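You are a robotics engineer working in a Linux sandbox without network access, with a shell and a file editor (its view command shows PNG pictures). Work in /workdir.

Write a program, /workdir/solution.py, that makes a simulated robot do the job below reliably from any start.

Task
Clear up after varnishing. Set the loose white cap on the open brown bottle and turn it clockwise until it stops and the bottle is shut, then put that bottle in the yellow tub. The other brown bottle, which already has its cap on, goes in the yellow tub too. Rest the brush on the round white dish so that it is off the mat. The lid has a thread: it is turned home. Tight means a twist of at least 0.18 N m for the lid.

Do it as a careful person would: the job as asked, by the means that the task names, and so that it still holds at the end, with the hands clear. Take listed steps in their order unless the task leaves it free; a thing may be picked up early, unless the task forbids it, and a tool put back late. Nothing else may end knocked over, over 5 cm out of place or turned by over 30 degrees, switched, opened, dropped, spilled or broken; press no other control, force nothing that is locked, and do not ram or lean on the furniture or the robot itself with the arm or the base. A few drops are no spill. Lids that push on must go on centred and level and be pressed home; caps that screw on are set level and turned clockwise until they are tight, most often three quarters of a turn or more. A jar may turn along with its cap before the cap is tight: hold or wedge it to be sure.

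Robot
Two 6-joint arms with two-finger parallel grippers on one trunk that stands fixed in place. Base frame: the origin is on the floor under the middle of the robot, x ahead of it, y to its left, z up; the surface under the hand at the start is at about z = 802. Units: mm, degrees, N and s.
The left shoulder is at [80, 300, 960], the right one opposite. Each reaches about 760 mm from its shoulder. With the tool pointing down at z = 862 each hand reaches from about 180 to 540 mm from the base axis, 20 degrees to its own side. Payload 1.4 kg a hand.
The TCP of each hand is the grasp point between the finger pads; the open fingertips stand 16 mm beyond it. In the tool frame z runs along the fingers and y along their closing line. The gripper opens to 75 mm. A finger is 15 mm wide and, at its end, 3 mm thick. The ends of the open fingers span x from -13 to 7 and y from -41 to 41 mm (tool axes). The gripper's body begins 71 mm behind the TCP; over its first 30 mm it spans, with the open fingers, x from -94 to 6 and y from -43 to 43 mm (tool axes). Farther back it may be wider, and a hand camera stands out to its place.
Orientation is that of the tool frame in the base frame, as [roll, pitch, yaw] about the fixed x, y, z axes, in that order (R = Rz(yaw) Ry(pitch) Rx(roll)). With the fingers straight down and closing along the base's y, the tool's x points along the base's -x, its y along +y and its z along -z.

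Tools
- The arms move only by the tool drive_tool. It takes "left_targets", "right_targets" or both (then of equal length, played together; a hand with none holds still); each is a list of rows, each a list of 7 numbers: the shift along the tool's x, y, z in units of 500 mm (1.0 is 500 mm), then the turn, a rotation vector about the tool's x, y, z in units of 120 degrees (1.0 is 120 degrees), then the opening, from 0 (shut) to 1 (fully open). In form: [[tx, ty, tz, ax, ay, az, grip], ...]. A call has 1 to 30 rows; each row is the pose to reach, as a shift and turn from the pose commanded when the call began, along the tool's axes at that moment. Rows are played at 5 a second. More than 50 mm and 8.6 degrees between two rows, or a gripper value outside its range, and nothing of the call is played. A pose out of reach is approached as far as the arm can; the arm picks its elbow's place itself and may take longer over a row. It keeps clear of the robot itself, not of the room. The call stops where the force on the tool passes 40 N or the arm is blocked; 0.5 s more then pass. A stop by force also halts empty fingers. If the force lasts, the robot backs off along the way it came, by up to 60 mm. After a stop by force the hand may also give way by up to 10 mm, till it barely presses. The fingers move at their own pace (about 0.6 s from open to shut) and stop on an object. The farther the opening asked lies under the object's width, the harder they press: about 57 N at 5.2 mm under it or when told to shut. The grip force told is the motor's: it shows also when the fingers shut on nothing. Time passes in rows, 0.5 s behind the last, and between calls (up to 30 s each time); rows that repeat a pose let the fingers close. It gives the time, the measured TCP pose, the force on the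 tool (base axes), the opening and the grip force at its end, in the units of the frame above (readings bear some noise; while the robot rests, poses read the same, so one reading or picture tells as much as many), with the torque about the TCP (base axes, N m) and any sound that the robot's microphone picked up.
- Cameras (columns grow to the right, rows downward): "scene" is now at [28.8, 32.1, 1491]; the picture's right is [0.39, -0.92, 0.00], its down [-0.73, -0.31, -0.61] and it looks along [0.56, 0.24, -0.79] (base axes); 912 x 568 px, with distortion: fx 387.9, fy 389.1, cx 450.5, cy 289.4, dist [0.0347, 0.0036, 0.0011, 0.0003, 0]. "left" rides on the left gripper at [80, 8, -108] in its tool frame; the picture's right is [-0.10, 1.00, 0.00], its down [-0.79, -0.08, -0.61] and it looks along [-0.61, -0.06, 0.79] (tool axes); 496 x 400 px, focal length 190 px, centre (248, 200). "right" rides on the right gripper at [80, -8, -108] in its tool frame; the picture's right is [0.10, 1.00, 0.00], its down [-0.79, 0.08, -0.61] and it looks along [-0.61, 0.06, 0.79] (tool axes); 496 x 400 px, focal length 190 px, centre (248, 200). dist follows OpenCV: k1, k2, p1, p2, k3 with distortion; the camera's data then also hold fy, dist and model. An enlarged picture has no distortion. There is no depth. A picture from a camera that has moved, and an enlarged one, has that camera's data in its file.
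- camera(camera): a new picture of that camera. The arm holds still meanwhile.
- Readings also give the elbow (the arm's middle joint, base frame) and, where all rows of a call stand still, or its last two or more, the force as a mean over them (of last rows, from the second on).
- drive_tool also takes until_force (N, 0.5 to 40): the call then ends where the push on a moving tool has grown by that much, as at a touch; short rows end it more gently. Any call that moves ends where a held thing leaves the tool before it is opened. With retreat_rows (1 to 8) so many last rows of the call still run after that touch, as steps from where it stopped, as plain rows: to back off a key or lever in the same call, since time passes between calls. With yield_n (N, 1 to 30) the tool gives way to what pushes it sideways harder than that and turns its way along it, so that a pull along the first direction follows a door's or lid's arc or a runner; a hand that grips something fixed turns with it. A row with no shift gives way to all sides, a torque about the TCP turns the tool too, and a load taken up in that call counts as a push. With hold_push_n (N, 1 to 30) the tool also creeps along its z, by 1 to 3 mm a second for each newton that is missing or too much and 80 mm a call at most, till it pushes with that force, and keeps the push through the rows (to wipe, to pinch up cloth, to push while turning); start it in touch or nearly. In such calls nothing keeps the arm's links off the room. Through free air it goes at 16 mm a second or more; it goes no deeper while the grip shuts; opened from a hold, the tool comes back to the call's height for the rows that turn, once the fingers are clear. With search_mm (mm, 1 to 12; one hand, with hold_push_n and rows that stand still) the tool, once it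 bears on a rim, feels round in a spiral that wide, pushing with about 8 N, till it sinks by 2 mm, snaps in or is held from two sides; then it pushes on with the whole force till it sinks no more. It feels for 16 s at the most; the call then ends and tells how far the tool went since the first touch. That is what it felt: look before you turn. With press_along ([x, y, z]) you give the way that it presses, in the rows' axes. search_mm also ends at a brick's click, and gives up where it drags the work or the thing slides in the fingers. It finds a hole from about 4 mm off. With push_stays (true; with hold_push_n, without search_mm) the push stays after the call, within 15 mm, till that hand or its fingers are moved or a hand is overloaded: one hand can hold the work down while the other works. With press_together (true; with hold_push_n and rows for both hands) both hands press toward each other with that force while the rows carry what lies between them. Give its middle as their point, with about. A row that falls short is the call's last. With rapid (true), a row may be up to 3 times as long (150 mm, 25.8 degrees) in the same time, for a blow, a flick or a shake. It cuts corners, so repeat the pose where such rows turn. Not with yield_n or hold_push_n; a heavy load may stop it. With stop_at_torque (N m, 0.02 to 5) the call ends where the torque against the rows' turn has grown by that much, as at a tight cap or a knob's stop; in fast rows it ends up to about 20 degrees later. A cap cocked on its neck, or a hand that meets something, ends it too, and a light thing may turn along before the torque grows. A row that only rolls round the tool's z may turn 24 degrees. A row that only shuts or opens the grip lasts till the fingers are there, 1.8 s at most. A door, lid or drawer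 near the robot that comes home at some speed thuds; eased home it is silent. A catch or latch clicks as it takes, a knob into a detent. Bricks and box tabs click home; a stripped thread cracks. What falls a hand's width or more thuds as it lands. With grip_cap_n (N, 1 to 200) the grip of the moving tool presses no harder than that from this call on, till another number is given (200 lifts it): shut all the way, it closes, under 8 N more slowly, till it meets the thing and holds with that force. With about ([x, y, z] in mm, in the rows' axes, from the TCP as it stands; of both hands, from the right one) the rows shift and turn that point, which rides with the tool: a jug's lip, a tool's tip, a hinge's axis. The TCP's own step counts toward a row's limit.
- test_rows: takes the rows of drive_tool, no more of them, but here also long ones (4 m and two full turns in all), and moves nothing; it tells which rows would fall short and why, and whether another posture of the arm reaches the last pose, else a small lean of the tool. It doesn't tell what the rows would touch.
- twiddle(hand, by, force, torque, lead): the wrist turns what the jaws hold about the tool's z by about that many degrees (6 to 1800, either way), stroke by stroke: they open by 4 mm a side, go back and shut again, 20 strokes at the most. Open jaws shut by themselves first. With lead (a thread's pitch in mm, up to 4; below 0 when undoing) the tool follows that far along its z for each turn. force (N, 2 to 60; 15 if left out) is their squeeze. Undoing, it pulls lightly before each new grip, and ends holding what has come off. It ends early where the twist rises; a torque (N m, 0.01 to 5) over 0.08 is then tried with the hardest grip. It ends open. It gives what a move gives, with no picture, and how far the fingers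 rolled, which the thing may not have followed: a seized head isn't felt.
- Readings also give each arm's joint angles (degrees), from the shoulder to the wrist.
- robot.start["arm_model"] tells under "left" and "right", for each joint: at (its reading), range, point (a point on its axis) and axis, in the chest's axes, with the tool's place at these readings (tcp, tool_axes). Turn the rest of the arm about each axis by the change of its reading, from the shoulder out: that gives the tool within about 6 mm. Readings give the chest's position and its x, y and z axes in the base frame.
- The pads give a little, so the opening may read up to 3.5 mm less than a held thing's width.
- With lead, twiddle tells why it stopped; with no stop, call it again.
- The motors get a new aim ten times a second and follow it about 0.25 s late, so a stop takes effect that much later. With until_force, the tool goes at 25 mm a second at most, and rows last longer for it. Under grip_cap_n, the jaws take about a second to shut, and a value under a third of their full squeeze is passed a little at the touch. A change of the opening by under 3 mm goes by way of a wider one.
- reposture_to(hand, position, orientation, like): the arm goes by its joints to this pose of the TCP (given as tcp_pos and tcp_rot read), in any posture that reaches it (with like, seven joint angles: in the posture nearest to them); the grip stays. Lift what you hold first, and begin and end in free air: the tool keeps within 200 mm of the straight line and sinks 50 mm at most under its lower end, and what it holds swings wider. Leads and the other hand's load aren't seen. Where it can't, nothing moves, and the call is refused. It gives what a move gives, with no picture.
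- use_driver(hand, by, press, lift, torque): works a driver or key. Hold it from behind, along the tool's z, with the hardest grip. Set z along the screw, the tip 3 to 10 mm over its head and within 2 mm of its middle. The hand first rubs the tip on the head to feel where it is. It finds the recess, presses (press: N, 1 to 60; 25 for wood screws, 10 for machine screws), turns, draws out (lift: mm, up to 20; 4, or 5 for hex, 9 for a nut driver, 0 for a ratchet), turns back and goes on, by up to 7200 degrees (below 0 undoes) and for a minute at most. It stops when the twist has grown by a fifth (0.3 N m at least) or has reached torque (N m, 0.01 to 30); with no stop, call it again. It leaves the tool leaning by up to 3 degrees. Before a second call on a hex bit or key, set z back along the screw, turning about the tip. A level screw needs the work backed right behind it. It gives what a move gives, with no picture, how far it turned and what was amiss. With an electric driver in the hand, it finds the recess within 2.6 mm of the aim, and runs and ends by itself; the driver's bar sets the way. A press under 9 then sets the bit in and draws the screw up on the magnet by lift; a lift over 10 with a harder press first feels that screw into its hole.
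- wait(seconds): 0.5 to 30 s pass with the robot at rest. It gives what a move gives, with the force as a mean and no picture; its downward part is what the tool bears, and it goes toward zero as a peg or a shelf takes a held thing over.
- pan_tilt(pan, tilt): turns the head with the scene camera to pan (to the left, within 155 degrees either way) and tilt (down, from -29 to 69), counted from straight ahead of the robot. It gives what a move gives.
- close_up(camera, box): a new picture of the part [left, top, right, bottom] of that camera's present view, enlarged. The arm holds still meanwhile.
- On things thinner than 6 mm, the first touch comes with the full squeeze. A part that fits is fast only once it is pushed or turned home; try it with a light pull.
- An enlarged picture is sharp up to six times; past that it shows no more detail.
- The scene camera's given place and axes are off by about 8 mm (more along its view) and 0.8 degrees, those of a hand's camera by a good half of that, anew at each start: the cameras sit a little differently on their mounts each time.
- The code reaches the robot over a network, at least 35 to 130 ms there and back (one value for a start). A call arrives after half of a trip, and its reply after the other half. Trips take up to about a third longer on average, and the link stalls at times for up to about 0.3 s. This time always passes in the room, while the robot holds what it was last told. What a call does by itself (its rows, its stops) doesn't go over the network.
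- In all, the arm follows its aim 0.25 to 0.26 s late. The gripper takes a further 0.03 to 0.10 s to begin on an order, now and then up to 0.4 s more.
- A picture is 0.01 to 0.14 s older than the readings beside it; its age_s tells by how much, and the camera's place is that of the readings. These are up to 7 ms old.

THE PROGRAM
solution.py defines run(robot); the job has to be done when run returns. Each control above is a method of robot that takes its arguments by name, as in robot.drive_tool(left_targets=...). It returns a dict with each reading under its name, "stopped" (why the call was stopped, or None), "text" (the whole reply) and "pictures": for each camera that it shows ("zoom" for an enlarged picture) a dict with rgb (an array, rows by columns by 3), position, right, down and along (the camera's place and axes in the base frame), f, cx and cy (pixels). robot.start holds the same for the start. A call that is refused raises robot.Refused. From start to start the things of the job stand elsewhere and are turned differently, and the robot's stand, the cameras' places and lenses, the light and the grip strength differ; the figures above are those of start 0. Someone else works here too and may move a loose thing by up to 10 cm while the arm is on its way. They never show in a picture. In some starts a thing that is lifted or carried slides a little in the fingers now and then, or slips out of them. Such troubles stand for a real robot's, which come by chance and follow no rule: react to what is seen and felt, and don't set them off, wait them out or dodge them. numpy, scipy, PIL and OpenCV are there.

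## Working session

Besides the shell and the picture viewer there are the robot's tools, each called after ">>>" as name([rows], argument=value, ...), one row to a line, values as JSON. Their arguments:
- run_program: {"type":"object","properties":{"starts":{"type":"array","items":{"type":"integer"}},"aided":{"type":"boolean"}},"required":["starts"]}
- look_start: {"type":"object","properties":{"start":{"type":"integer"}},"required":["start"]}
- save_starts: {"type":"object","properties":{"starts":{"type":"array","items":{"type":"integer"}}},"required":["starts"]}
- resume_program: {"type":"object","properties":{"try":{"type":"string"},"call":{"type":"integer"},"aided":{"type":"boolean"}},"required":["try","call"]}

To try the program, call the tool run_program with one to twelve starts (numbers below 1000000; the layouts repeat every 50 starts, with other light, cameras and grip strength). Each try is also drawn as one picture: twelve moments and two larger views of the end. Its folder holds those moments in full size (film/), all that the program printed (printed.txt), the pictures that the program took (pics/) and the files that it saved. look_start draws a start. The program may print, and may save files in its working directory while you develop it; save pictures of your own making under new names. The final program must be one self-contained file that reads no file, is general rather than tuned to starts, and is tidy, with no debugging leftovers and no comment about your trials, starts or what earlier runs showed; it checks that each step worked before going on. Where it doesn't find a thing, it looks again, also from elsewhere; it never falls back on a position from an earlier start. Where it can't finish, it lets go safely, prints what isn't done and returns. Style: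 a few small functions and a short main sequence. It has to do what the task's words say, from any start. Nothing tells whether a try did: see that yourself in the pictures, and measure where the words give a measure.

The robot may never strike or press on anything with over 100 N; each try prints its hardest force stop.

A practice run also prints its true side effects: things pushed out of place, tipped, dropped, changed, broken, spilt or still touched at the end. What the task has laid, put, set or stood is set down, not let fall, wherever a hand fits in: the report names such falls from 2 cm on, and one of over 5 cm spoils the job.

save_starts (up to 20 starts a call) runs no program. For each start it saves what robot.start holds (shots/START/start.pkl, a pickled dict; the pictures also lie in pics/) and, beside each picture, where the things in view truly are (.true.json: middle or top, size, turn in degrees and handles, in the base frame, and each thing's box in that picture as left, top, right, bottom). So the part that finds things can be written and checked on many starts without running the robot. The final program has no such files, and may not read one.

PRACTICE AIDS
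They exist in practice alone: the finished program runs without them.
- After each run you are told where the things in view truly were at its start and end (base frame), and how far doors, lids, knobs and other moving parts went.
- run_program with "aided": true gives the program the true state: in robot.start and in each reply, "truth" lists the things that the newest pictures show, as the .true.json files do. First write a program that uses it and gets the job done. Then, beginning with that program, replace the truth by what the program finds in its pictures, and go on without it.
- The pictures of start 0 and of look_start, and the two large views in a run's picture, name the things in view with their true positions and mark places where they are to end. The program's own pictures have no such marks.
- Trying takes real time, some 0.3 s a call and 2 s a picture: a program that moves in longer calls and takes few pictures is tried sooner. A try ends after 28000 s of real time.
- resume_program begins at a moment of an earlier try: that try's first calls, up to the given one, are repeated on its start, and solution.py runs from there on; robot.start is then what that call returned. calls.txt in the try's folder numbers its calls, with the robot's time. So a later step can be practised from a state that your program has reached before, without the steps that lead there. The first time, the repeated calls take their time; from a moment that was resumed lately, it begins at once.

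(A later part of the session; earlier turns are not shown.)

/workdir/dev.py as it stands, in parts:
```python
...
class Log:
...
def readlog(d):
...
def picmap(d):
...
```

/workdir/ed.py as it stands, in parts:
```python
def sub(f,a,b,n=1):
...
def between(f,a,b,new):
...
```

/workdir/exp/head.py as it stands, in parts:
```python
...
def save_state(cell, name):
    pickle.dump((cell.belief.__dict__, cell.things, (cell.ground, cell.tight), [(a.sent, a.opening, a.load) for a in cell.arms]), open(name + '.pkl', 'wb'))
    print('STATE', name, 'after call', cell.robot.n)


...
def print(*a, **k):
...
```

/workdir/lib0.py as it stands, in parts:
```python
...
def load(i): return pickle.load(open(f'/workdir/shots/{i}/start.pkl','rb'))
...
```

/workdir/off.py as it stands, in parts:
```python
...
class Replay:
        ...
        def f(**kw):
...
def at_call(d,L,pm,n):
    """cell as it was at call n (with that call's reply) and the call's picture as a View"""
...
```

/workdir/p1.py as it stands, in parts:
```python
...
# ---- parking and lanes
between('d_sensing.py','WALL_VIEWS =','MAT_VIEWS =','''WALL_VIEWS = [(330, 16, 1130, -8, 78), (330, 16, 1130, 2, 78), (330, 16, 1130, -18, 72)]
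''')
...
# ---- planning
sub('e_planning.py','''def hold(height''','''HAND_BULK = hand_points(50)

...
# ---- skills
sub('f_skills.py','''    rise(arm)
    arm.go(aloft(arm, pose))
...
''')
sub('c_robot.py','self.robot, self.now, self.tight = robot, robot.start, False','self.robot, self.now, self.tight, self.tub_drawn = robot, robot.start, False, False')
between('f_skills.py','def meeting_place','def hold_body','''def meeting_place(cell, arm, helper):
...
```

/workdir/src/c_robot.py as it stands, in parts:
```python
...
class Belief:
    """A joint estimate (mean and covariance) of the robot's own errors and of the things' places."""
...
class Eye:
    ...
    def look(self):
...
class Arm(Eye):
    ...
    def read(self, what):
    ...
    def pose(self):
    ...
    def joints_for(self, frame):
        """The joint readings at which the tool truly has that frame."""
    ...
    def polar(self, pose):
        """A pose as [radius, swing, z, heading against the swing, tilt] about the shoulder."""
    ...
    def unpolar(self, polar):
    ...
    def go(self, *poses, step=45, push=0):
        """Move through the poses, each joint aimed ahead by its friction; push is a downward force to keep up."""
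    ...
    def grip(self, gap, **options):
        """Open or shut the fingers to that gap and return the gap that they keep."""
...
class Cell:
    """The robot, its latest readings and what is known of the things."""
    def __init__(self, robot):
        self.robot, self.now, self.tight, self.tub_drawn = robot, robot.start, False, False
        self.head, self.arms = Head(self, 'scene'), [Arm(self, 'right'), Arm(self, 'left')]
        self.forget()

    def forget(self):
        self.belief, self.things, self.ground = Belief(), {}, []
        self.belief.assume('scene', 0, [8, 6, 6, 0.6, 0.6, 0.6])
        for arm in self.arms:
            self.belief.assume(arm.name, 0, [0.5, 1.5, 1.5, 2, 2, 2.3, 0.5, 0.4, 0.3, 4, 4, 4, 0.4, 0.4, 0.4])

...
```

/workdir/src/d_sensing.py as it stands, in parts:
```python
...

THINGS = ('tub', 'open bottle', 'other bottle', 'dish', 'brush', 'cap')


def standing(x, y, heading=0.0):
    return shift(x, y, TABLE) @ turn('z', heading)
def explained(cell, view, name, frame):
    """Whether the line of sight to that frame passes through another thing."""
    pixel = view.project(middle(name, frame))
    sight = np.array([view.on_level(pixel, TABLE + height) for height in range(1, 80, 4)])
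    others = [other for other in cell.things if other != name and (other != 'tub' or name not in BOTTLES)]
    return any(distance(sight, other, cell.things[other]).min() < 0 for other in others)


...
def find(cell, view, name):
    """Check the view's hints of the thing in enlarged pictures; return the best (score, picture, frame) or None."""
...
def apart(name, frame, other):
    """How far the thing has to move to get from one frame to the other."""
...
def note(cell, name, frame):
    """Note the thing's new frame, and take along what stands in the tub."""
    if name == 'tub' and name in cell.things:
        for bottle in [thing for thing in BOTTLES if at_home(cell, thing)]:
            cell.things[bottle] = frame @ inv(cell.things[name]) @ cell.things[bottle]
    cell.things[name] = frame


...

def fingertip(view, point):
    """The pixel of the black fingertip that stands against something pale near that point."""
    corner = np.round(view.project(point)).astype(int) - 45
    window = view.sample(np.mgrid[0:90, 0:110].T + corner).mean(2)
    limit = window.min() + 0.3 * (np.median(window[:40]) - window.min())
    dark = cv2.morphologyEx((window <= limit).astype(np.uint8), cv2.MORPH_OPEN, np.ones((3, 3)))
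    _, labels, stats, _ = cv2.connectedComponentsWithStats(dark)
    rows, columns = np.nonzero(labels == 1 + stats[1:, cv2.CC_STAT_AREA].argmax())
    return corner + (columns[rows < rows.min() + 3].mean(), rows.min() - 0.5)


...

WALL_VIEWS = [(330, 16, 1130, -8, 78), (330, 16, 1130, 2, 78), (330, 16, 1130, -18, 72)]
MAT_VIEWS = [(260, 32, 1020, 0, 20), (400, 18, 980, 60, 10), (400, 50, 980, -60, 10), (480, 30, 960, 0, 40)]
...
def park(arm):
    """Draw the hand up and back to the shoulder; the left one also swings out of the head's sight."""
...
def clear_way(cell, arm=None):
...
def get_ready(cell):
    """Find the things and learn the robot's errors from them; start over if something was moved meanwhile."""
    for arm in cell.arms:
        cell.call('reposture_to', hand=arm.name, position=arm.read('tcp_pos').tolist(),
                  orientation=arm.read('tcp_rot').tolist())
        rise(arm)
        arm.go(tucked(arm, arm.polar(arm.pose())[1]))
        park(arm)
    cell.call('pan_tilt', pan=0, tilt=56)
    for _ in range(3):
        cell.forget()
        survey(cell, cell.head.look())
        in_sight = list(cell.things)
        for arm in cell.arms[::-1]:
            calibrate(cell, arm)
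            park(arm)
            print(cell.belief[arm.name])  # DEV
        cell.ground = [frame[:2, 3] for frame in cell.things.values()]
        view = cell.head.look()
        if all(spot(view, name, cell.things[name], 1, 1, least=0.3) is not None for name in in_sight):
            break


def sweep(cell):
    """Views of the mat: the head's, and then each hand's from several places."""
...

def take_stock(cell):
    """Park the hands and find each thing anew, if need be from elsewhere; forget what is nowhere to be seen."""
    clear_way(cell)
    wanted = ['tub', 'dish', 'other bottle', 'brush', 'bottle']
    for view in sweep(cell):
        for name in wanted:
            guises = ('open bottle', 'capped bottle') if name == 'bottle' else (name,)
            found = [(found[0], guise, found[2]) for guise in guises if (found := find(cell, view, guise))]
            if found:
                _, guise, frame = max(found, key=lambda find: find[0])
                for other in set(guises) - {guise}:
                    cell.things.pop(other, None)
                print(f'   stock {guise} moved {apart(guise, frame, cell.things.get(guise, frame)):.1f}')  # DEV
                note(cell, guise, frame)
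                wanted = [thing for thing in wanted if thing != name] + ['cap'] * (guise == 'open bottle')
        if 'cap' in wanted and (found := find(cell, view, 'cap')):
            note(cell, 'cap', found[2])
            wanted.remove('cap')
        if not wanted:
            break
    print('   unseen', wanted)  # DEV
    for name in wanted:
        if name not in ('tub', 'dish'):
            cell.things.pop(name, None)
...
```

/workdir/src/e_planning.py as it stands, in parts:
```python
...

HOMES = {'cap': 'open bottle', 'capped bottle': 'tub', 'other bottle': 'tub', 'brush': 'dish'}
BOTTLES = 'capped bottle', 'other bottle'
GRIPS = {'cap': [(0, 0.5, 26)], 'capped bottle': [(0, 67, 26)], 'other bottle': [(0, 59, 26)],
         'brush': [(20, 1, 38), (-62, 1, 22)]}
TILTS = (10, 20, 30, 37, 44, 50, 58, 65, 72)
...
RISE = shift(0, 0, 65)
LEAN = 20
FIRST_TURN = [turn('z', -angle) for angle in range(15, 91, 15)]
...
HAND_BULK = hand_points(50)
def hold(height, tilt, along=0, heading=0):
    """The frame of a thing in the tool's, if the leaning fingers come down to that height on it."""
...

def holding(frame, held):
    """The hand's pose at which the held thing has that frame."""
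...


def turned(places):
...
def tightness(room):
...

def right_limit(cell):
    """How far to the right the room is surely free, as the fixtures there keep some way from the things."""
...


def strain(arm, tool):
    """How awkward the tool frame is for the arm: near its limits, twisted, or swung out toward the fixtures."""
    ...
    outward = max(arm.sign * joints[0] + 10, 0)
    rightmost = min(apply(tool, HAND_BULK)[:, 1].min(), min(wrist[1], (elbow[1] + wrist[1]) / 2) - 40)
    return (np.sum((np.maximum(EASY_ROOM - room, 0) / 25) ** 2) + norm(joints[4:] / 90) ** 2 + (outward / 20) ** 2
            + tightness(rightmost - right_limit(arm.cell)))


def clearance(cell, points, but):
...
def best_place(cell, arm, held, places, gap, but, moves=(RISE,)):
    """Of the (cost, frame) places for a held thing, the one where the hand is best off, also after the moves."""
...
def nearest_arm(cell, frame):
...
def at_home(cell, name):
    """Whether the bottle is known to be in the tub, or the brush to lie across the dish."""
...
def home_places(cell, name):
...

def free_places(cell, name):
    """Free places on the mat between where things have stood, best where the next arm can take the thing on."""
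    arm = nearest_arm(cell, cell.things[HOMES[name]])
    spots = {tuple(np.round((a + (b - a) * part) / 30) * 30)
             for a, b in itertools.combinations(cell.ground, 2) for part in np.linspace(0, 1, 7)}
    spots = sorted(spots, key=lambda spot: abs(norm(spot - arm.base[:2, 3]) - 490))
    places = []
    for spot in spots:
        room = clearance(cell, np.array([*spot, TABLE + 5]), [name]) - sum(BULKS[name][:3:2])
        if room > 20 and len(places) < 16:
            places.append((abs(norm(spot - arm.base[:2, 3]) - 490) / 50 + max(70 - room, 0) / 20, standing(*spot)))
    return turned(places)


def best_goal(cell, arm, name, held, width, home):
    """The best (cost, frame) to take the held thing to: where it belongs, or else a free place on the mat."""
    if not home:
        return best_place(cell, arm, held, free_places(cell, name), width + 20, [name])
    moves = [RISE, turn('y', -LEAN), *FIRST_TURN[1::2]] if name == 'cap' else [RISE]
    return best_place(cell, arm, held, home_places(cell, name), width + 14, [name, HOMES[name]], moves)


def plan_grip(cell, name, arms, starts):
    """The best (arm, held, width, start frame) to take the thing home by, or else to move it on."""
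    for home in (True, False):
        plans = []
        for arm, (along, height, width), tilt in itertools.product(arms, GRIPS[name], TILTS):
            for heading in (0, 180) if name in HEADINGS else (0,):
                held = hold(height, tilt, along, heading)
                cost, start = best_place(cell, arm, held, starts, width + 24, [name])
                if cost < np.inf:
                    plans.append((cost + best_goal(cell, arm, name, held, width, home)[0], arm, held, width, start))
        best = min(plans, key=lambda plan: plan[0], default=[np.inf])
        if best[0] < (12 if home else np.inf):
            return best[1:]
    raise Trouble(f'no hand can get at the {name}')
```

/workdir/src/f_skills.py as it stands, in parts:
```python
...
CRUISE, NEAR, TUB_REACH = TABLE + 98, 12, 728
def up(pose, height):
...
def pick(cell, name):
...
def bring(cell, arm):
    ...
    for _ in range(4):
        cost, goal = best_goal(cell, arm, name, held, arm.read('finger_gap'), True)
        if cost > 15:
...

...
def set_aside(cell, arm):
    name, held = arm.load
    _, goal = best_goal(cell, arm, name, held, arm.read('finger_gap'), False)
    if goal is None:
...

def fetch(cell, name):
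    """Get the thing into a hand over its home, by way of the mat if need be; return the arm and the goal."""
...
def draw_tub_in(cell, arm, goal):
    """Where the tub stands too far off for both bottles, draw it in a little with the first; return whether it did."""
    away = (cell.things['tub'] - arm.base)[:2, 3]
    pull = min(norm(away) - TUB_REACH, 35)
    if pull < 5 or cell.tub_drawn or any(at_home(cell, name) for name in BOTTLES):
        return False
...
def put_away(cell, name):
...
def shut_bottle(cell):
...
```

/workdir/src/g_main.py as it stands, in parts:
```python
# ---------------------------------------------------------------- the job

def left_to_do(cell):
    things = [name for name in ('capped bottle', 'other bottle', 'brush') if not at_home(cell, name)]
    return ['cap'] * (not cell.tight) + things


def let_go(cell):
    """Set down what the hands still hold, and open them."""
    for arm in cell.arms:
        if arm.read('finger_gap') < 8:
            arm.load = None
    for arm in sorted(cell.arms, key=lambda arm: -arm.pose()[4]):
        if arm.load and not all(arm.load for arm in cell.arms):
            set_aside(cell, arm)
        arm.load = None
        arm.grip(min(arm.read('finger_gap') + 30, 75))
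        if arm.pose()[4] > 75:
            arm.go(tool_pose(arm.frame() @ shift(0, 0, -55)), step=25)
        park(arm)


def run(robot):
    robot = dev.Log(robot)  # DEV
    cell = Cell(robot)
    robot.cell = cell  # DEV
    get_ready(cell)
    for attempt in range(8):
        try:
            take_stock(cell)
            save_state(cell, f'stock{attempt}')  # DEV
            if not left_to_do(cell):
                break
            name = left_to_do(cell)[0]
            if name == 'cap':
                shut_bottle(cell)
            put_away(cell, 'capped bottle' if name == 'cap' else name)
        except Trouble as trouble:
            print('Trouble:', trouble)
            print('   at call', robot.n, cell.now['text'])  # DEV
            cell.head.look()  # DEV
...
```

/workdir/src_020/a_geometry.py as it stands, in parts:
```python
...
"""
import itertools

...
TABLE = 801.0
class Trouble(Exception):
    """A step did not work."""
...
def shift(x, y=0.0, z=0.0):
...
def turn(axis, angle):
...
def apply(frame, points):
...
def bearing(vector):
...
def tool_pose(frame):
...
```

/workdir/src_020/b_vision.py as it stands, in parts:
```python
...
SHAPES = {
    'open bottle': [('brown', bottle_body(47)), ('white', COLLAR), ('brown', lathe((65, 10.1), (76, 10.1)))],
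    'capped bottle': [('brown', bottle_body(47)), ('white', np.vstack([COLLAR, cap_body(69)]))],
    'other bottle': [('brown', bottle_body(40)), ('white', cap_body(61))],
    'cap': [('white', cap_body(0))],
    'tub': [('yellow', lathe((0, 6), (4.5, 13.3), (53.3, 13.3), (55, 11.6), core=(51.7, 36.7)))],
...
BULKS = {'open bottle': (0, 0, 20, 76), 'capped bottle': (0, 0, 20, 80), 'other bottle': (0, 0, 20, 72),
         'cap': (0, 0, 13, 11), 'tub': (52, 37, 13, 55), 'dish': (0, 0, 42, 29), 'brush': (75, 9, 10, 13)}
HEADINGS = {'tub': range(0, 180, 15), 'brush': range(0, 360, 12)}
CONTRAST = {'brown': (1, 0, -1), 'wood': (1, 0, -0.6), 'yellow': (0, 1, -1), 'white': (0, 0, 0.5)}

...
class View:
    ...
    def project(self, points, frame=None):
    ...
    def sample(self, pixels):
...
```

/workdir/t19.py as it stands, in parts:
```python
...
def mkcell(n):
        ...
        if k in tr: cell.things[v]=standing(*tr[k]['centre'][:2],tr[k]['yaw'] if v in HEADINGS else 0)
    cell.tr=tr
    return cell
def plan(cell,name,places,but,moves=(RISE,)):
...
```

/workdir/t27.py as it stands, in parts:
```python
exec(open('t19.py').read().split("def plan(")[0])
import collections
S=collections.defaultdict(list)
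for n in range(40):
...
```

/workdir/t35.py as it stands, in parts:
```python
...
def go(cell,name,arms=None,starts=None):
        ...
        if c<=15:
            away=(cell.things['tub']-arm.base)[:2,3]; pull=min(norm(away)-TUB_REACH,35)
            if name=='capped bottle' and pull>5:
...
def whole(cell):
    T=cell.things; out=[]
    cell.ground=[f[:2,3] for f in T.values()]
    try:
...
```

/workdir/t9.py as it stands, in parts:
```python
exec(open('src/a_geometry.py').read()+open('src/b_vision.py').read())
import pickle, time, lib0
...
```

```bash
cd /workdir && cat > p2.py <<'E'
from ed import *
between('e_planning.py','def right_limit(cell):','def strain','')
sub('e_planning.py','''    rightmost = min(apply(tool, HAND_BULK)[:, 1].min(), min(wrist[1], (elbow[1] + wrist[1]) / 2) - 40)
''','''    bulk = np.vstack([apply(tool, HAND_BULK), np.linspace(elbow, wrist, 5) - (0, 40, 0)])
    rightmost = bulk[bulk[:, 0] > 250, 1].min(initial=0)
''')
sub('e_planning.py','tightness(rightmost - right_limit(arm.cell))','tightness(rightmost - arm.cell.right_limit)')
sub('d_sensing.py','''def fingertip(view''','''def mat_edge(view):
    """The y at which the dark mat ends on the right."""
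    places = np.mgrid[520:850:10, -100:-700:-5, TABLE:TABLE + 1].T[0]
    pale = np.percentile(view.sample(view.project(places))[..., 1], 25, axis=1) > 1.5
    return places[pale, 0, 1].max(initial=-700)


def fingertip(view''')
sub('d_sensing.py','''        view = cell.head.look()
        if all(''','''        view = cell.head.look()
        cell.right_limit = min([mat_edge(view)] + [y - 25 for _, y in cell.ground]) - FIXTURE_GAP
        print('right limit', cell.right_limit)  # DEV
        if all(''')
sub('d_sensing.py','''WALL_VIEWS =''','''FIXTURE_GAP = 45
WALL_VIEWS =''')
sub('c_robot.py','self.belief, self.things, self.ground = Belief(), {}, []','self.belief, self.things, self.ground, self.right_limit = Belief(), {}, [], -np.inf')
E
python3 p2.py && sed -i "s/    cell.tr=tr/    cell.tr=tr; sp=[v for k,v in tr.items() if 'spacer' in k]; cell.right_limit=(sp[0]['centre'][1]+66 if sp else -420)-45/" t19.py && cat > t38.py <<'E'
exec(open('t19.py').read().split('def plan')[0])
for d in sorted(glob.glob('runs/020_*')):
    n=int(d.split('start')[1]); L=dev.readlog(d); pm=dev.picmap(d)
    k=[i for i,l in enumerate(L) if l[1]=='camera' and l[2]['camera']=='scene'][1]
    cell,view=at_call(d,L,pm,k)
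    print(n,'true',mkcell(n).right_limit+45,'found',mat_edge(view))
E
python3 t38.py; (python3 t35.py $(seq 0 19) > /tmp/a.txt &  python3 t35.py $(seq 20 39) > /tmp/b.txt; wait); cat /tmp/a.txt /tmp/b.txt
```

```text
1 true -420.0 found -425.0
14 true -270.0 found -270.0
2 true -420.0 found -425.0
24 true -420.0 found -415.0
32 true -370.0 found -390.0
39 true -570.0 found -585.0
4 true -420.0 found -420.0
5 true -420.0 found -425.0
6 true -420.0 found -425.0
7 true -420.0 found -440.0
8 true -470.0 found -470.0
9 true -470.0 found -480.0
0 r t44 c0.0+0.8 r554/538 h-3/38 e64 | meet 379,-215 h-75 | pull31 r t72 c3.5+0.8 r321/691 h0/-1 e55 | l t44 c0.8+0.5 r351/559 h55/2 e70 | l t30 c1.8+1.1 r283/487 h44/32 e72 4s
1 r t44 c0.5+0.7 r611/523 h7/48 e62 | meet 379,-215 h-75 | r>(510,120) pull19 l t72 c0.7+1.4 r477/698 h37/6 e50 | l t65 c0.0+3.8 r551/706 h-1/0 e36 | l t37 c1.1+0.2 r403/542 h76/16 e66 7s
2 r t37 c0.0+0.6 r535/436 h-1/35 e90 | meet 379,-215 h-75 | pull20 r t72 c3.5+0.8 r321/690 h0/1 e55 | l t65 c0.7+1.5 r447/673 h44/2 e55 | l t44 c0.9+0.0 r391/567 h-57/6 e70 3s
3 r t37 c0.1+0.5 r548/457 h-4/38 e83 | meet 379,-215 h-75 | r t65 c2.5+1.9 r321/694 h0/-2 e43 | l t65 c0.1+1.1 r528/680 h7/-3 e51 | l t50 c3.5+1.4 r461/648 h-39/7 e43 2s
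4 r t44 c0.0+0.6 r496/516 h-6/49 e64 | meet 379,-215 h-75 | r t50 c0.9+1.4 r323/606 h0/-0 e60 | l t58 c1.0+2.1 r390/596 h-48/-33 e65 | l t44 c2.4+0.6 r296/599 h-78/0 e57 3s
5 r t10 c0.0+0.6 r422/316 h3/27 e95 | meet 379,-215 h-75 | r t44 c0.4+0.5 r324/555 h0/-5 e70 | l t37 c0.2+0.5 r393/512 h-2/-5 e75 | l t30 c1.0+0.1 r312/508 h60/3 e69 4s
6 r t37 c0.1+0.6 r515/491 h-16/45 e68 | meet 379,-215 h-75 | r t58 c1.6+0.6 r322/629 h0/-0 e63 | l t58 c0.0+0.6 r523/631 h-4/4 e63 | l t30 c0.1+0.1 r402/513 h-9/8 e67 2s
7 r t30 c0.0+0.8 r513/468 h5/41 e70 | meet 379,-215 h-75 | r t58 c1.6+1.4 r322/652 h0/-7 e52 | l t65 c0.5+1.7 r467/657 h-41/-17 e59 | l t44 c3.7+3.3 r310/640 h-90/6 e34 4s
8 r t30 c0.1+0.4 r498/457 h25/45 e72 | meet 379,-215 h-75 | r t58 c1.6+2.1 r322/644 h0/-4 e57 | r t65 c0.0+2.9 r534/670 h-5/17 e52 | l t37 c3.0+1.0 r343/570 h92/9 e56 4s
9 r t30 c0.2+0.5 r537/411 h-4/39 e88 | meet 379,-215 h-75 | r t58 c1.6+0.8 r322/640 h0/5 e59 | r t65 c0.3+0.7 r496/655 h27/12 e61 | l t37 c0.4+0.3 r395/560 h-2/5 e61 2s
10 r t20 c0.8+0.4 r477/395 h-55/45 e82 | meet 379,-215 h-75 | r t50 c0.9+0.7 r323/596 h0/-2 e64 | l t58 c0.5+0.6 r439/603 h39/-8 e73 | l t44 c1.7+0.1 r352/586 h15/-5 e62 2s
11 r t37 c0.5+1.4 r571/395 h22/33 e102 | meet 379,-215 h-75 | r t65 c2.5+1.5 r321/680 h0/3 e51 | l t65 c0.1+1.6 r520/691 h2/4 e45 | l t44 c0.3+0.1 r428/560 h17/16 e71 2s
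12 r t37 c0.0+0.4 r518/485 h-6/41 e72 | meet 379,-215 h-75 | r t58 c1.6+0.9 r322/633 h0/15 e59 | l t65 c0.3+0.8 r494/626 h23/-24 e68 | l t30 c0.7+0.1 r343/521 h-59/10 e64 2s
13 r t44 c0.0+0.6 r586/445 h1/44 e90 | meet 379,-215 h-75 | r>(450,0) l t65 c0.4+0.5 r485/638 h-38/5 e69 | l t58 c0.1+1.2 r498/654 h-4/11 e51 | l t44 c3.0+1.3 r388/582 h89/16 e62 5s
14 r t37 c1.1+2.1 r520/414 h-52/4 e102 | meet 342,-197 h-85 | r t65 c3.0+2.1 r291/687 h0/-7 e46 | l t65 c0.3+2.5 r492/702 h22/-7 e37 | l t44 c0.6+0.7 r409/585 h11/9 e62 2s
15 r t44 c0.0+1.0 r578/422 h-9/37 e100 | meet 379,-215 h-75 | pull24 r t72 c3.5+1.3 r321/704 h0/2 e48 | l t65 c0.1+2.4 r522/701 h1/2 e39 | l t37 c0.2+0.2 r411/551 h13/4 e65 2s
16 r t37 c0.2+0.5 r539/465 h30/37 e81 | meet 379,-215 h-75 | r t50 c0.9+1.2 r323/623 h0/-1 e53 | l t44 c0.8+0.5 r356/562 h45/-8 e68 | l t30 c2.3+0.4 r334/442 h33/43 e84 3s
17 r t20 c0.6+0.7 r504/360 h-25/21 e94 | meet 379,-215 h-75 | r t65 c2.5+1.5 r321/679 h0/2 e51 | r t72 c2.4+4.8 r494/708 h34/21 e38 | l t44 c1.2+0.3 r407/594 h-73/8 e58 2s
18 r t37 c0.0+0.5 r508/474 h6/48 e72 | meet 379,-215 h-75 | r t50 c0.9+1.3 r323/619 h0/-8 e54 | l t58 c1.1+0.7 r378/609 h55/-15 e70 | l t20 c0.1+0.7 r362/463 h1/9 e70 3s
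19 r t37 c0.0+0.5 r540/452 h0/46 e80 | meet 379,-215 h-75 | pull14 r t72 c3.5+1.7 r321/710 h0/-3 e44 | l t65 c0.6+1.7 r456/689 h44/-4 e46 | l t44 c1.8+0.7 r336/608 h32/2 e53 3s
20 r t30 c0.7+2.5 r521/425 h-8/14 e89 | meet 379,-215 h-75 | r t58 c1.6+0.8 r322/639 h0/-2 e59 | r t65 c0.9+0.7 r429/657 h-39/-8 e61 | l t37 c0.1+0.0 r487/509 h-25/-5 e80 4s
21 r t10 c0.1+0.4 r441/358 h3/37 e84 | meet 379,-215 h-75 | r t50 c0.9+0.6 r323/595 h0/-4 e64 | l t58 c0.8+0.5 r407/611 h-50/3 e71 | l t44 c1.2+0.5 r345/596 h-71/1 e58 4s
22 r t20 c0.0+0.5 r471/410 h-6/42 e78 | meet 379,-215 h-75 | r t58 c1.6+0.7 r322/626 h0/-4 e64 | r t65 c0.7+1.3 r447/658 h-40/-25 e53 | l t44 c1.3+0.1 r354/584 h73/-6 e63 3s
23 r t20 c0.1+0.8 r477/337 h-5/43 e98 | meet 379,-215 h-75 | r t50 c0.9+0.7 r323/588 h0/7 e67 | r t58 c0.4+0.7 r448/613 h-39/-14 e68 | l t37 c1.1+0.1 r323/547 h-62/7 e66 3s
24 missing {'cap'}
25 r t30 c0.1+0.5 r526/404 h-4/35 e91 | meet 379,-215 h-75 | r t65 c2.5+1.9 r321/690 h0/-5 e45 | r t65 c0.3+2.6 r488/699 h-35/-10 e39 | l t37 c0.9+0.2 r497/461 h-64/15 e94 2s
26 r t44 c2.0+1.5 r524/453 h-20/15 e99 | meet 379,-215 h-75 | r t50 c0.9+1.0 r323/605 h0/5 e60 | r t65 c1.0+1.3 r419/637 h-50/26 e62 | r t44 c0.9+0.0 r490/549 h67/-7 e76 2s
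27 r t20 c0.1+0.7 r487/345 h-1/38 e96 | meet 379,-215 h-75 | r t50 c0.9+0.6 r323/597 h0/2 e64 | r t58 c0.1+0.6 r504/609 h-2/-4 e72 | l t44 c1.9+0.2 r316/592 h-57/6 e60 3s
28 r t20 c0.2+0.6 r468/368 h-0/33 e91 | meet 379,-215 h-75 | r t50 c0.9+1.2 r323/620 h0/-7 e54 | r t58 c0.7+0.5 r420/620 h41/-0 e68 | l t44 c1.0+0.2 r438/592 h71/2 e60 2s
29 r t44 c0.0+0.5 r568/491 h5/38 e80 | meet 379,-215 h-75 | r t65 c2.5+2.9 r321/691 h0/-2 e45 | l t58 c0.7+4.8 r412/653 h47/-7 e53 | l t44 c2.3+0.7 r437/584 h-62/9 e63 2s
30 r t20 c0.4+0.7 r468/356 h-13/32 e94 | meet 379,-215 h-75 | r t37 c0.1+1.2 r325/511 h0/-2 e75 | l t58 c0.0+1.3 r507/629 h2/-7 e63 | l t44 c0.9+0.0 r406/554 h65/8 e74 3s
31 r t44 c0.9+0.9 r603/453 h-29/33 e94 | meet 379,-215 h-75 | r t65 c2.5+1.6 r321/674 h0/-6 e53 | l t58 c0.0+1.1 r513/614 h-5/-3 e70 | l t37 c1.6+0.1 r398/544 h82/6 e67 3s
32 l t44 c0.3+0.5 r604/466 h-6/38 e88 | meet 379,215 h75 | l t44 c0.4+0.7 r324/568 h0/2 e65 | r t65 c0.0+1.0 r563/666 h-7/-4 e58 | l t30 c0.1+0.9 r413/507 h-1/20 e68 3s
33 r t20 c0.0+0.7 r474/343 h4/51 e95 | meet 379,-215 h-75 | r t72 c3.5+1.0 r321/694 h0/-5 e52 | l t58 c0.6+0.6 r433/613 h39/-4 e70 | l t10 c0.5+0.4 r324/415 h-64/-18 e71 2s
34 r t10 c0.0+1.0 r424/274 h7/53 e105 | meet 379,-215 h-60 | r t50 c0.9+0.7 r323/603 h0/-2 e62 | r t58 c0.7+0.5 r420/615 h-46/-9 e69 | l t37 c0.2+0.1 r414/553 h22/6 e64 2s
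35 r t30 c0.7+0.7 r353/389 h61/52 e90 | meet 379,-215 h-75 | r t44 c0.4+0.5 r324/547 h0/-7 e73 | l t44 c0.8+0.6 r347/566 h-55/-10 e66 | l t20 c1.0+0.1 r279/466 h37/6 e68 3s
36 r t44 c3.7+1.9 r517/400 h-25/34 e107 | meet 379,-215 h-75 | r t44 c0.4+0.7 r324/563 h0/-10 e67 | r t44 c0.1+0.7 r436/573 h5/-2 e64 | l t37 c0.5+0.0 r388/531 h47/5 e72 2s
37 r t10 c0.0+0.7 r413/304 h-5/40 e98 | meet 379,-215 h-75 | r t44 c0.4+0.7 r324/573 h0/4 e63 | l t44 c0.9+0.5 r344/561 h55/0 e69 | l t20 c2.2+0.1 r230/471 h-79/5 e67 3s
38 r t10 c0.5+0.4 r422/374 h-21/35 e79 | meet 379,-215 h-60 | r t30 c0.0+0.7 r326/466 h0/2 e79 | r t37 c0.1+0.8 r408/496 h2/25 e77 | l t10 c0.2+0.0 r297/417 h-6/-8 e71 3s
39 r t44 c1.4+1.2 r585/522 h21/28 e75 | meet 379,-215 h-75 | pull32 r t72 c3.5+1.4 r321/703 h0/5 e48 | r t72 c2.4+4.9 r493/721 h-37/10 e36 | l t37 c0.1+0.1 r436/550 h14/7 e65 2s
```

```bash
cd /workdir && cat > t39.py <<'E'
exec(open('t19.py').read().split('def plan')[0])
cell=mkcell(1); arm=cell.arms[0]
for tilt in (-10,-18):
  held=hold(10,tilt,32)
  for r in (280,320,360,380,400,420,440,460):
    out=f't{tilt} r{r}'
    for h in (0,45,75,100):
        p=arm.unpolar((r,35,TABLE,h,0)); f=standing(p[0],p[1],p[3])
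        out+=f' | h{h} {strain(arm,f@inv(held)):.1f} {strain(arm,f@shift(0,0,98)@inv(held)):.1f} {arm.joints_for(f@inv(held))[1:].round()}'
    print(out)
E
python3 t39.py; python3 scan.py runs/020_start7 runs/020_start32 | grep -v SLID | head -20; grep -n -A3 'Trouble' runs/020_start7/dbg.txt runs/020_start32/dbg.txt | cut -c1-250
```

```text
t-10 r280 | h0 0.0 0.1 [36. 81. 72. -0. -0.] | h45 0.1 0.1 [ 32.  89.  68.   5. -33.] | h75 0.4 0.4 [ 24. 101.  60.   8. -56.] | h100 1.1 0.8 [ 15. 114.  53.  10. -78.]
t-10 r320 | h0 0.0 inf [45. 67. 78. -0. -0.] | h45 0.1 0.2 [ 39.  76.  73.   6. -34.] | h75 0.4 0.4 [ 31.  90.  64.   9. -58.] | h100 0.9 0.8 [ 22. 104.  55.  10. -81.]
t-10 r360 | h0 0.3 inf [54. 49. 87. -0. -0.] | h45 0.2 inf [ 48.  61.  79.   6. -35.] | h75 0.4 0.5 [ 38.  78.  69.   9. -60.] | h100 0.9 0.9 [ 29.  94.  59.  10. -83.]
t-10 r380 | h0 1.2 inf [61. 37. 92. -0. -0.] | h45 0.3 inf [ 52.  52.  83.   6. -35.] | h75 0.5 0.5 [ 42.  71.  71.   9. -60.] | h100 1.0 1.0 [ 32.  88.  61.  10. -84.]
t-10 r400 | h0 inf inf [ 70.  19. 101.  -0.  -0.] | h45 0.9 inf [ 58.  42.  88.   6. -36.] | h75 0.5 0.9 [ 46.  64.  74.   9. -61.] | h100 1.0 1.0 [ 36.  82.  63.  10. -84.]
t-10 r420 | h0 inf inf [ 80.  -0. 110.  -0.  -0.] | h45 2.4 inf [ 65.  27.  95.   6. -36.] | h75 0.6 inf [ 51.  56.  78.   9. -62.] | h100 1.0 1.0 [ 40.  75.  66.  10. -85.]
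t-10 r440 | h0 inf inf [ 80.  -0. 110.  -0.  -0.] | h45 inf inf [ 79.  -0. 109.   6. -36.] | h75 1.0 inf [ 56.  46.  83.   9. -62.] | h100 1.1 1.2 [ 44.  68.  68.  10. -86.]
t-10 r460 | h0 inf inf [ 80.  -0. 110.  -0.  -0.] | h45 inf inf [ 80.  -0. 108.   6. -37.] | h75 1.9 inf [ 62.  33.  88.   9. -63.] | h100 1.1 1.7 [ 48.  60.  72.  10. -87.]
t-18 r280 | h0 0.0 inf [44. 71. 83. -0. -0.] | h45 0.1 0.3 [ 38.  81.  76.   9. -30.] | h75 0.4 0.4 [ 29.  97.  65.  14. -52.] | h100 1.0 0.7 [ 19. 112.  54.  17. -73.]
t-18 r320 | h0 0.2 inf [53. 54. 90. -0. -0.] | h45 0.1 inf [ 46.  67.  82.  10. -31.] | h75 0.4 0.4 [ 36.  86.  69.  15. -54.] | h100 0.8 0.8 [ 25. 103.  56.  18. -76.]
t-18 r360 | h0 inf inf [ 66.  30. 102.  -0.  -0.] | h45 0.4 inf [ 55.  50.  89.  10. -32.] | h75 0.4 0.5 [ 43.  73.  74.  15. -56.] | h100 0.8 0.8 [ 31.  93.  59.  18. -79.]
t-18 r380 | h0 inf inf [ 81.  -0. 117.   0.  -0.] | h45 1.2 inf [ 61.  39.  95.  10. -33.] | h75 0.4 0.8 [ 47.  66.  77.  15. -57.] | h100 0.9 0.9 [ 35.  87.  61.  18. -80.]
t-18 r400 | h0 inf inf [ 82.  -0. 117.  -0.   0.] | h45 inf inf [ 69.  23. 102.  10. -33.] | h75 0.5 inf [ 51.  58.  80.  15. -58.] | h100 0.9 0.9 [ 38.  81.  63.  18. -81.]
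t-18 r420 | h0 inf inf [ 82.  -0. 116.  -0.  -0.] | h45 inf inf [ 81.  -0. 114.  10. -34.] | h75 0.8 inf [ 56.  49.  84.  15. -58.] | h100 0.9 0.9 [ 42.  75.  66.  18. -82.]
t-18 r440 | h0 inf inf [ 82.  -0. 116.  -0.  -0.] | h45 inf inf [ 82.  -0. 114.  10. -34.] | h75 1.5 inf [ 62.  37.  90.  16. -59.] | h100 1.0 1.1 [ 46.  68.  68.  18. -83.]
t-18 r460 | h0 inf inf [ 82.  -0. 116.  -0.  -0.] | h45 inf inf [ 82.  -0. 113.  10. -34.] | h75 inf inf [ 70.  21.  97.  16. -60.] | h100 1.0 1.5 [ 50.  60.  72.  18. -83.]
runs/020_start7
  57->58 t106.3 drive_tool cap moved 166 [567.0, -210.0, 905.0]->[500.0, -94.0, 807.0] yaw -90.0->-53.0 tilt 0; right hand was 23 off, now right 124 off at [452. -59. 916.] stopped in row 19 (right hand): the held thing left the tool; the commanded pose is now the measured one
runs/020_start32
  232->233 t361.1 drive_tool brush moved 4 [497.0, 276.0, 808.0]->[493.0, 278.0, 808.0] yaw 176.0->176.0 tilt 0; left hand was 16 off, now left 108 off at [485. 271. 915.] 
runs/020_start7/dbg.txt:37:Trouble: the right arm was stopped: stopped in row 19 (right hand): the held thing left the tool; the commanded pose is now the measured one
runs/020_start7/dbg.txt-38-   at call 58 clock: 106.3
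runs/020_start7/dbg.txt-39-left_tcp_pos: [165.9, 450.5, 1011.6]
runs/020_start7/dbg.txt-40-left_tcp_rot: [-179.4, 26.8, -123.3]
--
runs/020_start32/dbg.txt:115:Trouble: the left arm was stopped: stopped in row 2 (left hand): the held thing left the tool; the commanded pose is now the measured one
runs/020_start32/dbg.txt-116-   at call 234 clock: 361.9
runs/020_start32/dbg.txt-117-left_tcp_pos: [492.3, 276.0, 917.1]
runs/020_start32/dbg.txt-118-left_tcp_rot: [-179.5, 30.6, 176.1]
```

```bash
cd /workdir && cat > p3.py <<'E'
from ed import *
sub('b_vision.py','''CONTRAST = {''','''FALLEN = {'fallen capped bottle': 'capped bottle', 'fallen other bottle': 'other bottle'}
LYING = shift(-40, 0, 20) @ turn('y', 90)
SHAPES.update({name: [(colour, apply(LYING, part)) for colour, part in SHAPES[FALLEN[name]]] for name in FALLEN})
BULKS.update(dict.fromkeys(FALLEN, (20, 0, 20, 40)))
HEADINGS.update(dict.fromkeys(FALLEN, range(0, 360, 15)))
CONTRAST = {''')
sub('d_sensing.py',"""(other != 'tub' or name not in BOTTLES)]""","""(other, HOMES.get(name)) != ('tub', 'tub')]""")
sub('d_sensing.py',"""for thing in BOTTLES if at_home(cell, thing)]""","""for thing in (*BOTTLES, *FALLEN) if at_home(cell, thing)]""")
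sub('d_sensing.py',"""THINGS = ('tub', 'open bottle', 'other bottle', 'dish', 'brush', 'cap')
""","""THINGS = ('tub', 'open bottle', 'other bottle', 'dish', 'brush', 'cap')
GUISES = [('tub',), ('dish',), ('other bottle', 'fallen other bottle'), ('brush',),
          ('open bottle', 'capped bottle', 'fallen capped bottle'), ('cap',)]
""")
sub('d_sensing.py',"""    others = [other for other in cell.things if other != name and""","""    guises = next(guises for guises in GUISES if name in guises)
    others = [other for other in cell.things if other not in guises and""")
sub('d_sensing.py',"cell.ground = [frame[:2, 3] for frame in cell.things.values()]","cell.ground = [frame[:2, 3] for frame in cell.things.values()] + list(NEAR_GROUND)")
sub('d_sensing.py',"FIXTURE_GAP = 45","FIXTURE_GAP, NEAR_GROUND = 45, np.array([(410, -150), (410, 150)])")
between('d_sensing.py','def take_stock',None,'''def identify(cell, view, guises):
    """Note the thing in the guise that fits the view best; return whether any does."""
    best = 0, None, None
    for guise in sorted(guises, key=lambda guise: guise not in cell.things):
        found = find(cell, view, guise) if best[0] < 0.95 else None
        if found and found[0] > best[0]:
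            best = found[0], guise, found[2]
    _, name, frame = best
    if name:
        print(f'   stock {name} moved {apart(name, frame, cell.things.get(name, frame)):.1f}', frame[:3, 3])  # DEV
        for guise in set(guises) - {name}:
            cell.things.pop(guise, None)
        note(cell, name, frame)
    return name is not None


def take_stock(cell):
    """Park the hands and find each thing anew, if need be from elsewhere; forget what is nowhere to be seen."""
    clear_way(cell)
    wanted = GUISES
    for view in sweep(cell):
        wanted = [guises for guises in wanted if (guises != ('cap',) or 'open bottle' in cell.things)
                  and not identify(cell, view, guises)]
        if not wanted:
            break
    print('   unseen', wanted)  # DEV
    for name in set(sum(wanted, ())) - {'tub', 'dish'}:
        cell.things.pop(name, None)
    clear_way(cell)
''')
sub('e_planning.py',"""HOMES = {'cap': 'open bottle', 'capped bottle': 'tub', 'other bottle': 'tub', 'brush': 'dish'}
BOTTLES = 'capped bottle', 'other bottle'
""","""BOTTLES = 'capped bottle', 'other bottle'
HOMES = {'cap': 'open bottle', 'brush': 'dish', **dict.fromkeys((*BOTTLES, *FALLEN), 'tub')}
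""")
sub('e_planning.py',"""'brush': [(20, 1, 38), (-62, 1, 22)]}""","""'brush': [(20, 1, 38), (-62, 1, 22)], **dict.fromkeys(FALLEN, [(-14, 8, 40)])}""")
sub('e_planning.py','''def holding(frame, held):''','''def righting_hold(name):
    """The hold on a fallen bottle's cap from which a quarter turn of the wrist stands it up."""
    return hold(10, -18, BULKS[FALLEN[name]][3] - 48)


def holding(frame, held):''')
between('e_planning.py','def free_places',None,'''def free_places(cell, name):
    """Free places on the mat between where things have stood, best where the next grip can take the thing on."""
    def off_reach(spot):
        return abs(norm(spot - base) - (400 if name in FALLEN else 490)) / 50

    def righting(frame):
        tools = [frame @ move @ inv(righting_hold(name)) for move in (np.eye(4), RISE @ RISE)]
        return min(max(strain(arm, tool) for tool in tools) for arm in cell.arms)

    base = nearest_arm(cell, cell.things[HOMES[name]]).base[:2, 3]
    spots = {tuple(np.round((a + (b - a) * part) / 30) * 30)
             for a, b in itertools.combinations(cell.ground, 2) for part in np.linspace(0, 1, 7)}
    places = []
    for spot in sorted(spots, key=off_reach):
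        room = clearance(cell, np.array([*spot, TABLE + 5]), [name]) - sum(BULKS[name][:3:2])
        if room > 20 and len(places) < 16:
            places.append((off_reach(spot) + max(70 - room, 0) / 20, standing(*spot)))
    return [(cost + (righting(frame) if name in FALLEN else 0), frame) for cost, frame in turned(places)]


def goal_finder(cell, name, home):
    """A function that gives a grip's best (cost, frame) for the thing: at its home, or else on the mat."""
    moves, but = [RISE], [name]
    if not home:
        places = free_places(cell, name)
    elif name in FALLEN:
        places = [(cost, frame @ inv(LYING)) for cost, frame in free_places(cell, FALLEN[name])]
        moves = [LYING @ RISE @ inv(LYING)]
    else:
        places, but = home_places(cell, name), [name, HOMES[name]]
        moves += [turn('y', -LEAN), *FIRST_TURN[1::2]] * (name == 'cap')
    return lambda arm, held, width: best_place(cell, arm, held, places, width + 15, but, moves)


def grips(name, home):
    """The (held, width) ways to grip the thing."""
    if name in FALLEN and home:
        return [(righting_hold(name), 26)]
    return [(hold(height, tilt, along, heading), width) for along, height, width in GRIPS[name]
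            for tilt in TILTS for heading in ((0, 180) if name in HEADINGS else (0,))]


def plan_grip(cell, name, arms, starts):
    """The best (arm, held, width, start frame) to take the thing home by, or else to move it on.

    After setbacks the costs are blurred, so that a grip that fails isn't chosen again and again.
    """
    blur = np.random.default_rng(cell.setbacks)
    for home in (True, False):
        best_goal, plans = goal_finder(cell, name, home), []
        for arm, (held, width) in itertools.product(arms, grips(name, home)):
            cost, start = best_place(cell, arm, held, starts, width + 24, [name])
            cost += blur.uniform(0, 0.6 * cell.setbacks)
            if cost < np.inf:
                plans.append((cost + best_goal(arm, held, width)[0], arm, held, width, start))
        best = min(plans, key=lambda plan: plan[0], default=[np.inf])
        if best[0] < (12 if home else np.inf):
            return best[1:]
    raise Trouble(f'no hand can get at the {name}')
''')
sub('f_skills.py',"best_goal(cell, arm, name, held, arm.read('finger_gap'), True)","goal_finder(cell, name, True)(arm, held, arm.read('finger_gap'))")
sub('f_skills.py',"best_goal(cell, arm, name, held, arm.read('finger_gap'), False)","goal_finder(cell, name, False)(arm, held, arm.read('finger_gap'))")
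sub('f_skills.py','''    away = (cell.things['tub'] - arm.base)[:2, 3]
    pull = min(norm(away) - TUB_REACH, 35)
''','''    away = (cell.things['tub'] - arm.base)[:2, 3]
    pull = min(norm((cell.things['tub'] - nearest_arm(cell, goal).base)[:2, 3]) - TUB_REACH, 35)
''')
sub('f_skills.py','''def fetch(cell, name):''','''def stand_up(cell, name):
    """Stand a fallen bottle up by its cap; if need be, first lay it where a hand can do that."""
    for _ in range(3):
        arm = pick(cell, name)
        if arm.pose()[4] < 0:
            arm.load = FALLEN[name], arm.load[1] @ LYING
            return set_aside(cell, arm)
        set_aside(cell, arm)
    raise Trouble(f'the {name} cannot be stood up')


def fetch(cell, name):''')
sub('c_robot.py','self.robot, self.now, self.tight, self.tub_drawn = robot, robot.start, False, False','''self.robot, self.now = robot, robot.start
        self.tight, self.tub_drawn, self.setbacks = False, False, 0''')
open('src/g_main.py','w').write('''# ---------------------------------------------------------------- the job

def left_to_do(cell):
    things = [name for name in (*BOTTLES, 'brush') if not (at_home(cell, name) or at_home(cell, 'fallen ' + name))]
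    return ['cap'] * (not cell.tight) + things


def see_to(cell, name):
    """Do the step of the job that brings this thing home."""
    thing = 'capped bottle' if name == 'cap' else name
    if 'fallen ' + thing in cell.things:
        stand_up(cell, 'fallen ' + thing)
    if name == 'cap':
        shut_bottle(cell)
    put_away(cell, thing)


def free_hand(cell, arm):
    """Set down what this hand alone holds, open it and draw it back."""
    level = arm.pose()[4] > 78
    if arm.load and not all(arm.load for arm in cell.arms):
        if level:
            arm.load = 'fallen ' + arm.load[0], arm.load[1] @ inv(LYING)
        set_aside(cell, arm)
    arm.load = None
    arm.grip(min(arm.read('finger_gap') + 30, 75))
    if arm.pose()[4] > 78:
        arm.go(tool_pose(arm.frame() @ shift(0, 0, -55)), step=25)
    park(arm)


def let_go(cell):
    """Free both hands, the one that holds the bottle's body first."""
    for arm in sorted(cell.arms, key=lambda arm: -arm.pose()[4]):
        for _ in range(3):
            for hand in cell.arms:
                hand.load = hand.load if hand.read('finger_gap') > 8 else None
            try:
                free_hand(cell, arm)
                break
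            except Trouble as trouble:
                print('Trouble:', trouble)


def run(robot):
    robot = dev.Log(robot)  # DEV
    cell, tries = Cell(robot), collections.Counter()
    robot.cell = cell  # DEV
    for attempt in range(20):
        try:
            if not cell.ground:
                get_ready(cell)
            take_stock(cell)
            save_state(cell, f'stock{attempt}')  # DEV
            name = next((name for name in left_to_do(cell) if tries[name] < 5), None)
            if name is None:
                break
            cell.setbacks, tries[name] = tries[name], tries[name] + 1
            see_to(cell, name)
        except Trouble as trouble:
            print('Trouble:', trouble)
            print('   at call', robot.n, cell.now['text'])  # DEV
            let_go(cell)
    for name in left_to_do(cell):
        print(f'Not done: the {name} belongs at the {HOMES[name]}.')
''')
sub('a_geometry.py','import itertools','import collections\nimport itertools')
E
python3 p3.py && sed -i 's/best_goal(cell,arm,name,held,w,\(True\|False\))/goal_finder(cell,name,\1)(arm,held,w)/g; s/cell.ground=\[f\[:2,3\] for f in T.values()\]/&+list(NEAR_GROUND)/; s/pull=min(norm(away)-TUB_REACH,35)/pull=min(norm((cell.things["tub"]-nearest_arm(cell,goal).base)[:2,3])-TUB_REACH,35)/' t35.py && sed -i 's/(cell.ground, cell.tight)/(cell.ground, cell.tight, cell.right_limit)/g' exp/head.py && python3 t35.py 0 1 2 13 15 39 && cat > t40.py <<'E'
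exec(open('t35.py').read().split("if __name__")[0])
rng=np.random.default_rng(int(sys.argv[1]))
for k in range(10):
    n=int(rng.integers(40)); cell=mkcell(n); T=cell.things
    if len(T)<6: continue
    cell.ground=[f[:2,3] for f in T.values()]+list(NEAR_GROUND)
    a,b=T['open bottle'][:2,3],T['tub'][:2,3]; del T['cap'],T['open bottle']
    while True:
        p=a+(b-a)*rng.uniform(-.3,1)+rng.normal(0,50,2)
        if clearance(cell,np.array([*p,TABLE+5]),[])>45: break
    name='fallen capped bottle'; T[name]=standing(*p,rng.uniform(-180,180)); out=f'{n} at {p.round()} h{bearing(T[name][:,0]):.0f}: '; t=time.time()
    try:
      for _ in range(3):
        arm,held,w,start=plan_grip(cell,name,cell.arms,[(0,T[name])]); pol=arm.polar(holding(start,held)); T.pop(name)
        out+=f'{arm.name[0]} r{pol[0]:.0f} h{pol[3]:.0f} t{pol[4]:.0f} '
        if pol[4]<0:
            c,g=goal_finder(cell,FALLEN[name],False)(arm,held@LYING,w); pol=arm.polar(holding(g,held@LYING)); out+=f'UP c{c:.1f} r{pol[0]:.0f} h{pol[3]:.0f} t{pol[4]:.0f}'; break
        c,g=goal_finder(cell,name,False)(arm,held,w); T[name]=g; pol=arm.polar(holding(g,held)); out+=f'> c{c:.1f} {g[:2,3]} h{pol[3]:.0f} | '
    except Trouble as e: out+=str(e)
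    print(out,f'{time.time()-t:.0f}s',flush=True)
E
(python3 t40.py 1 > /tmp/a.txt &  python3 t40.py 2 > /tmp/b.txt; wait); cat /tmp/a.txt /tmp/b.txt
```

```text
0 r t44 c0.0+0.8 r554/538 h-3/38 e64 | meet 379,-215 h-75 | r t72 c3.5+2.2 r321/722 h0/-1 e37 | l t50 c1.0+0.5 r350/579 h55/-0 e72 | l t30 c1.8+1.1 r283/487 h44/32 e72 2s
1 r t44 c0.5+0.7 r611/523 h7/48 e62 | meet 379,-215 h-75 | r>(420,-30) pull19 l t72 c0.7+1.4 r481/698 h-33/6 e50 | l t65 c0.0+3.8 r551/706 h-1/0 e36 | l t37 c1.1+0.2 r403/542 h76/16 e66 6s
2 r t37 c0.0+0.6 r535/436 h-1/35 e90 | meet 379,-215 h-75 | r t72 c3.5+1.4 r321/710 h0/1 e45 | l t65 c0.7+1.9 r447/686 h44/0 e48 | l t44 c0.9+0.0 r391/567 h-57/6 e70 2s
13 r t44 c0.0+0.6 r586/445 h1/44 e90 | meet 379,-215 h-75 | r>(420,-60) l t65 c0.2+0.5 r501/638 h-15/5 e69 | l t58 c0.1+1.2 r498/654 h-4/11 e51 | l t44 c3.0+1.3 r388/582 h89/16 e62 4s
15 r t44 c0.0+1.0 r578/422 h-9/37 e100 | meet 379,-215 h-75 | pull24 r t72 c3.5+1.3 r321/704 h0/2 e48 | l t65 c0.1+2.4 r522/701 h1/2 e39 | l t37 c0.2+0.2 r411/551 h13/4 e65 2s
39 r t44 c1.4+1.2 r585/522 h21/28 e75 | meet 379,-215 h-75 | pull32 r t72 c3.5+1.4 r321/703 h0/5 e48 | r t72 c2.4+4.9 r493/721 h-37/10 e36 | l t37 c0.1+0.1 r436/550 h14/7 e65 2s
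18 at [455.   1.] h-33: l r477 h5 t30 > c4.3 [420. -60.] h-31 | r r423 h-104 t-18 UP c1.1 r508 h35 t72 2s
20 at [ 583. -297.] h14: r r506 h14 t30 > c4.8 [ 420. -240.] h-87 | r r370 h-79 t-18 UP c1.1 r481 h-37 t72 1s
32 at [465.  79.] h-86: r r559 h51 t44 > c3.8 [420.  60.] h0 | l r427 h-97 t-18 UP c1.0 r489 h38 t72 1s
13 at [558. 163.] h150: l r525 h-14 t37 > c4.0 [420. -60.] h0 | r r427 h97 t-18 UP c1.3 r489 h38 t72 1s
17 at [ 447. -146.] h51: r r405 h30 t10 > c2.9 [ 420. -180.] h89 | r r383 h81 t-18 UP c1.0 r494 h35 t72 1s
1 at [697.  16.] h109: no hand can get at the fallen capped bottle 0s
14 at [ 368. -211.] h136: r r305 h114 t-18 UP c1.1 r492 h-29 t72 0s
7 at [512. -40.] h-79: r r511 h-105 t-18 UP c0.7 r676 h-15 t72 0s
18 at [556. -39.] h-126: r r568 h26 t44 > c3.6 [420.  30.] h-12 | l r437 h-109 t-18 UP c1.1 r486 h28 t72 1s
8 at [505. -74.] h32: r r481 h6 t30 > c4.6 [420.   0.] h36 | r r456 h36 t20 > c4.6 [420.   0.] h36 | r r456 h36 t20 > c4.6 [420.   0.] h36 |  3s
33 at [ 335. -187.] h36: r r283 h14 t10 > c3.4 [330. -60.] h-89 | r r365 h-81 t-18 UP c1.1 r573 h21 t72 1s
10 at [ 423. -134.] h-126: r r409 h29 t30 > c4.1 [390. 120.] h8 | r r544 h8 t30 > c4.1 [390. 120.] h8 | r r544 h8 t30 > c4.1 [390. 120.] h8 |  4s
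29 at [483.   5.] h141: r r514 h101 t-18 UP c0.7 r550 h4 t72 0s
17 at [572. -39.] h-10: l r596 h24 t44 > c1.8 [ 420. -150.] h-24 | r r387 h-92 t-18 UP c1.0 r494 h35 t72 1s
22 at [287. -32.] h138: r r353 h83 t-18 UP c1.0 r486 h-41 t72 0s
27 at [388. -30.] h130: r r426 h86 t-18 UP c1.1 r492 h-29 t72 0s
8 at [496.  17.] h8: r r522 h-29 t37 > c4.7 [420.   0.] h37 | r r456 h36 t20 > c4.6 [420.   0.] h36 | r r456 h36 t20 > c4.6 [420.   0.] h36 |  3s
17 at [ 319. -193.] h73: r r304 h45 t-18 UP c1.0 r494 h35 t72 0s
23 at [ 753. -121.] h-33: no hand can get at the fallen capped bottle 0s
18 at [434.  12.] h37: r r470 h-3 t30 > c3.7 [420.  30.] h34 | r r474 h34 t30 > c3.7 [420.  30.] h34 | r r474 h34 t30 > c3.7 [420.  30.] h34 |  3s
```

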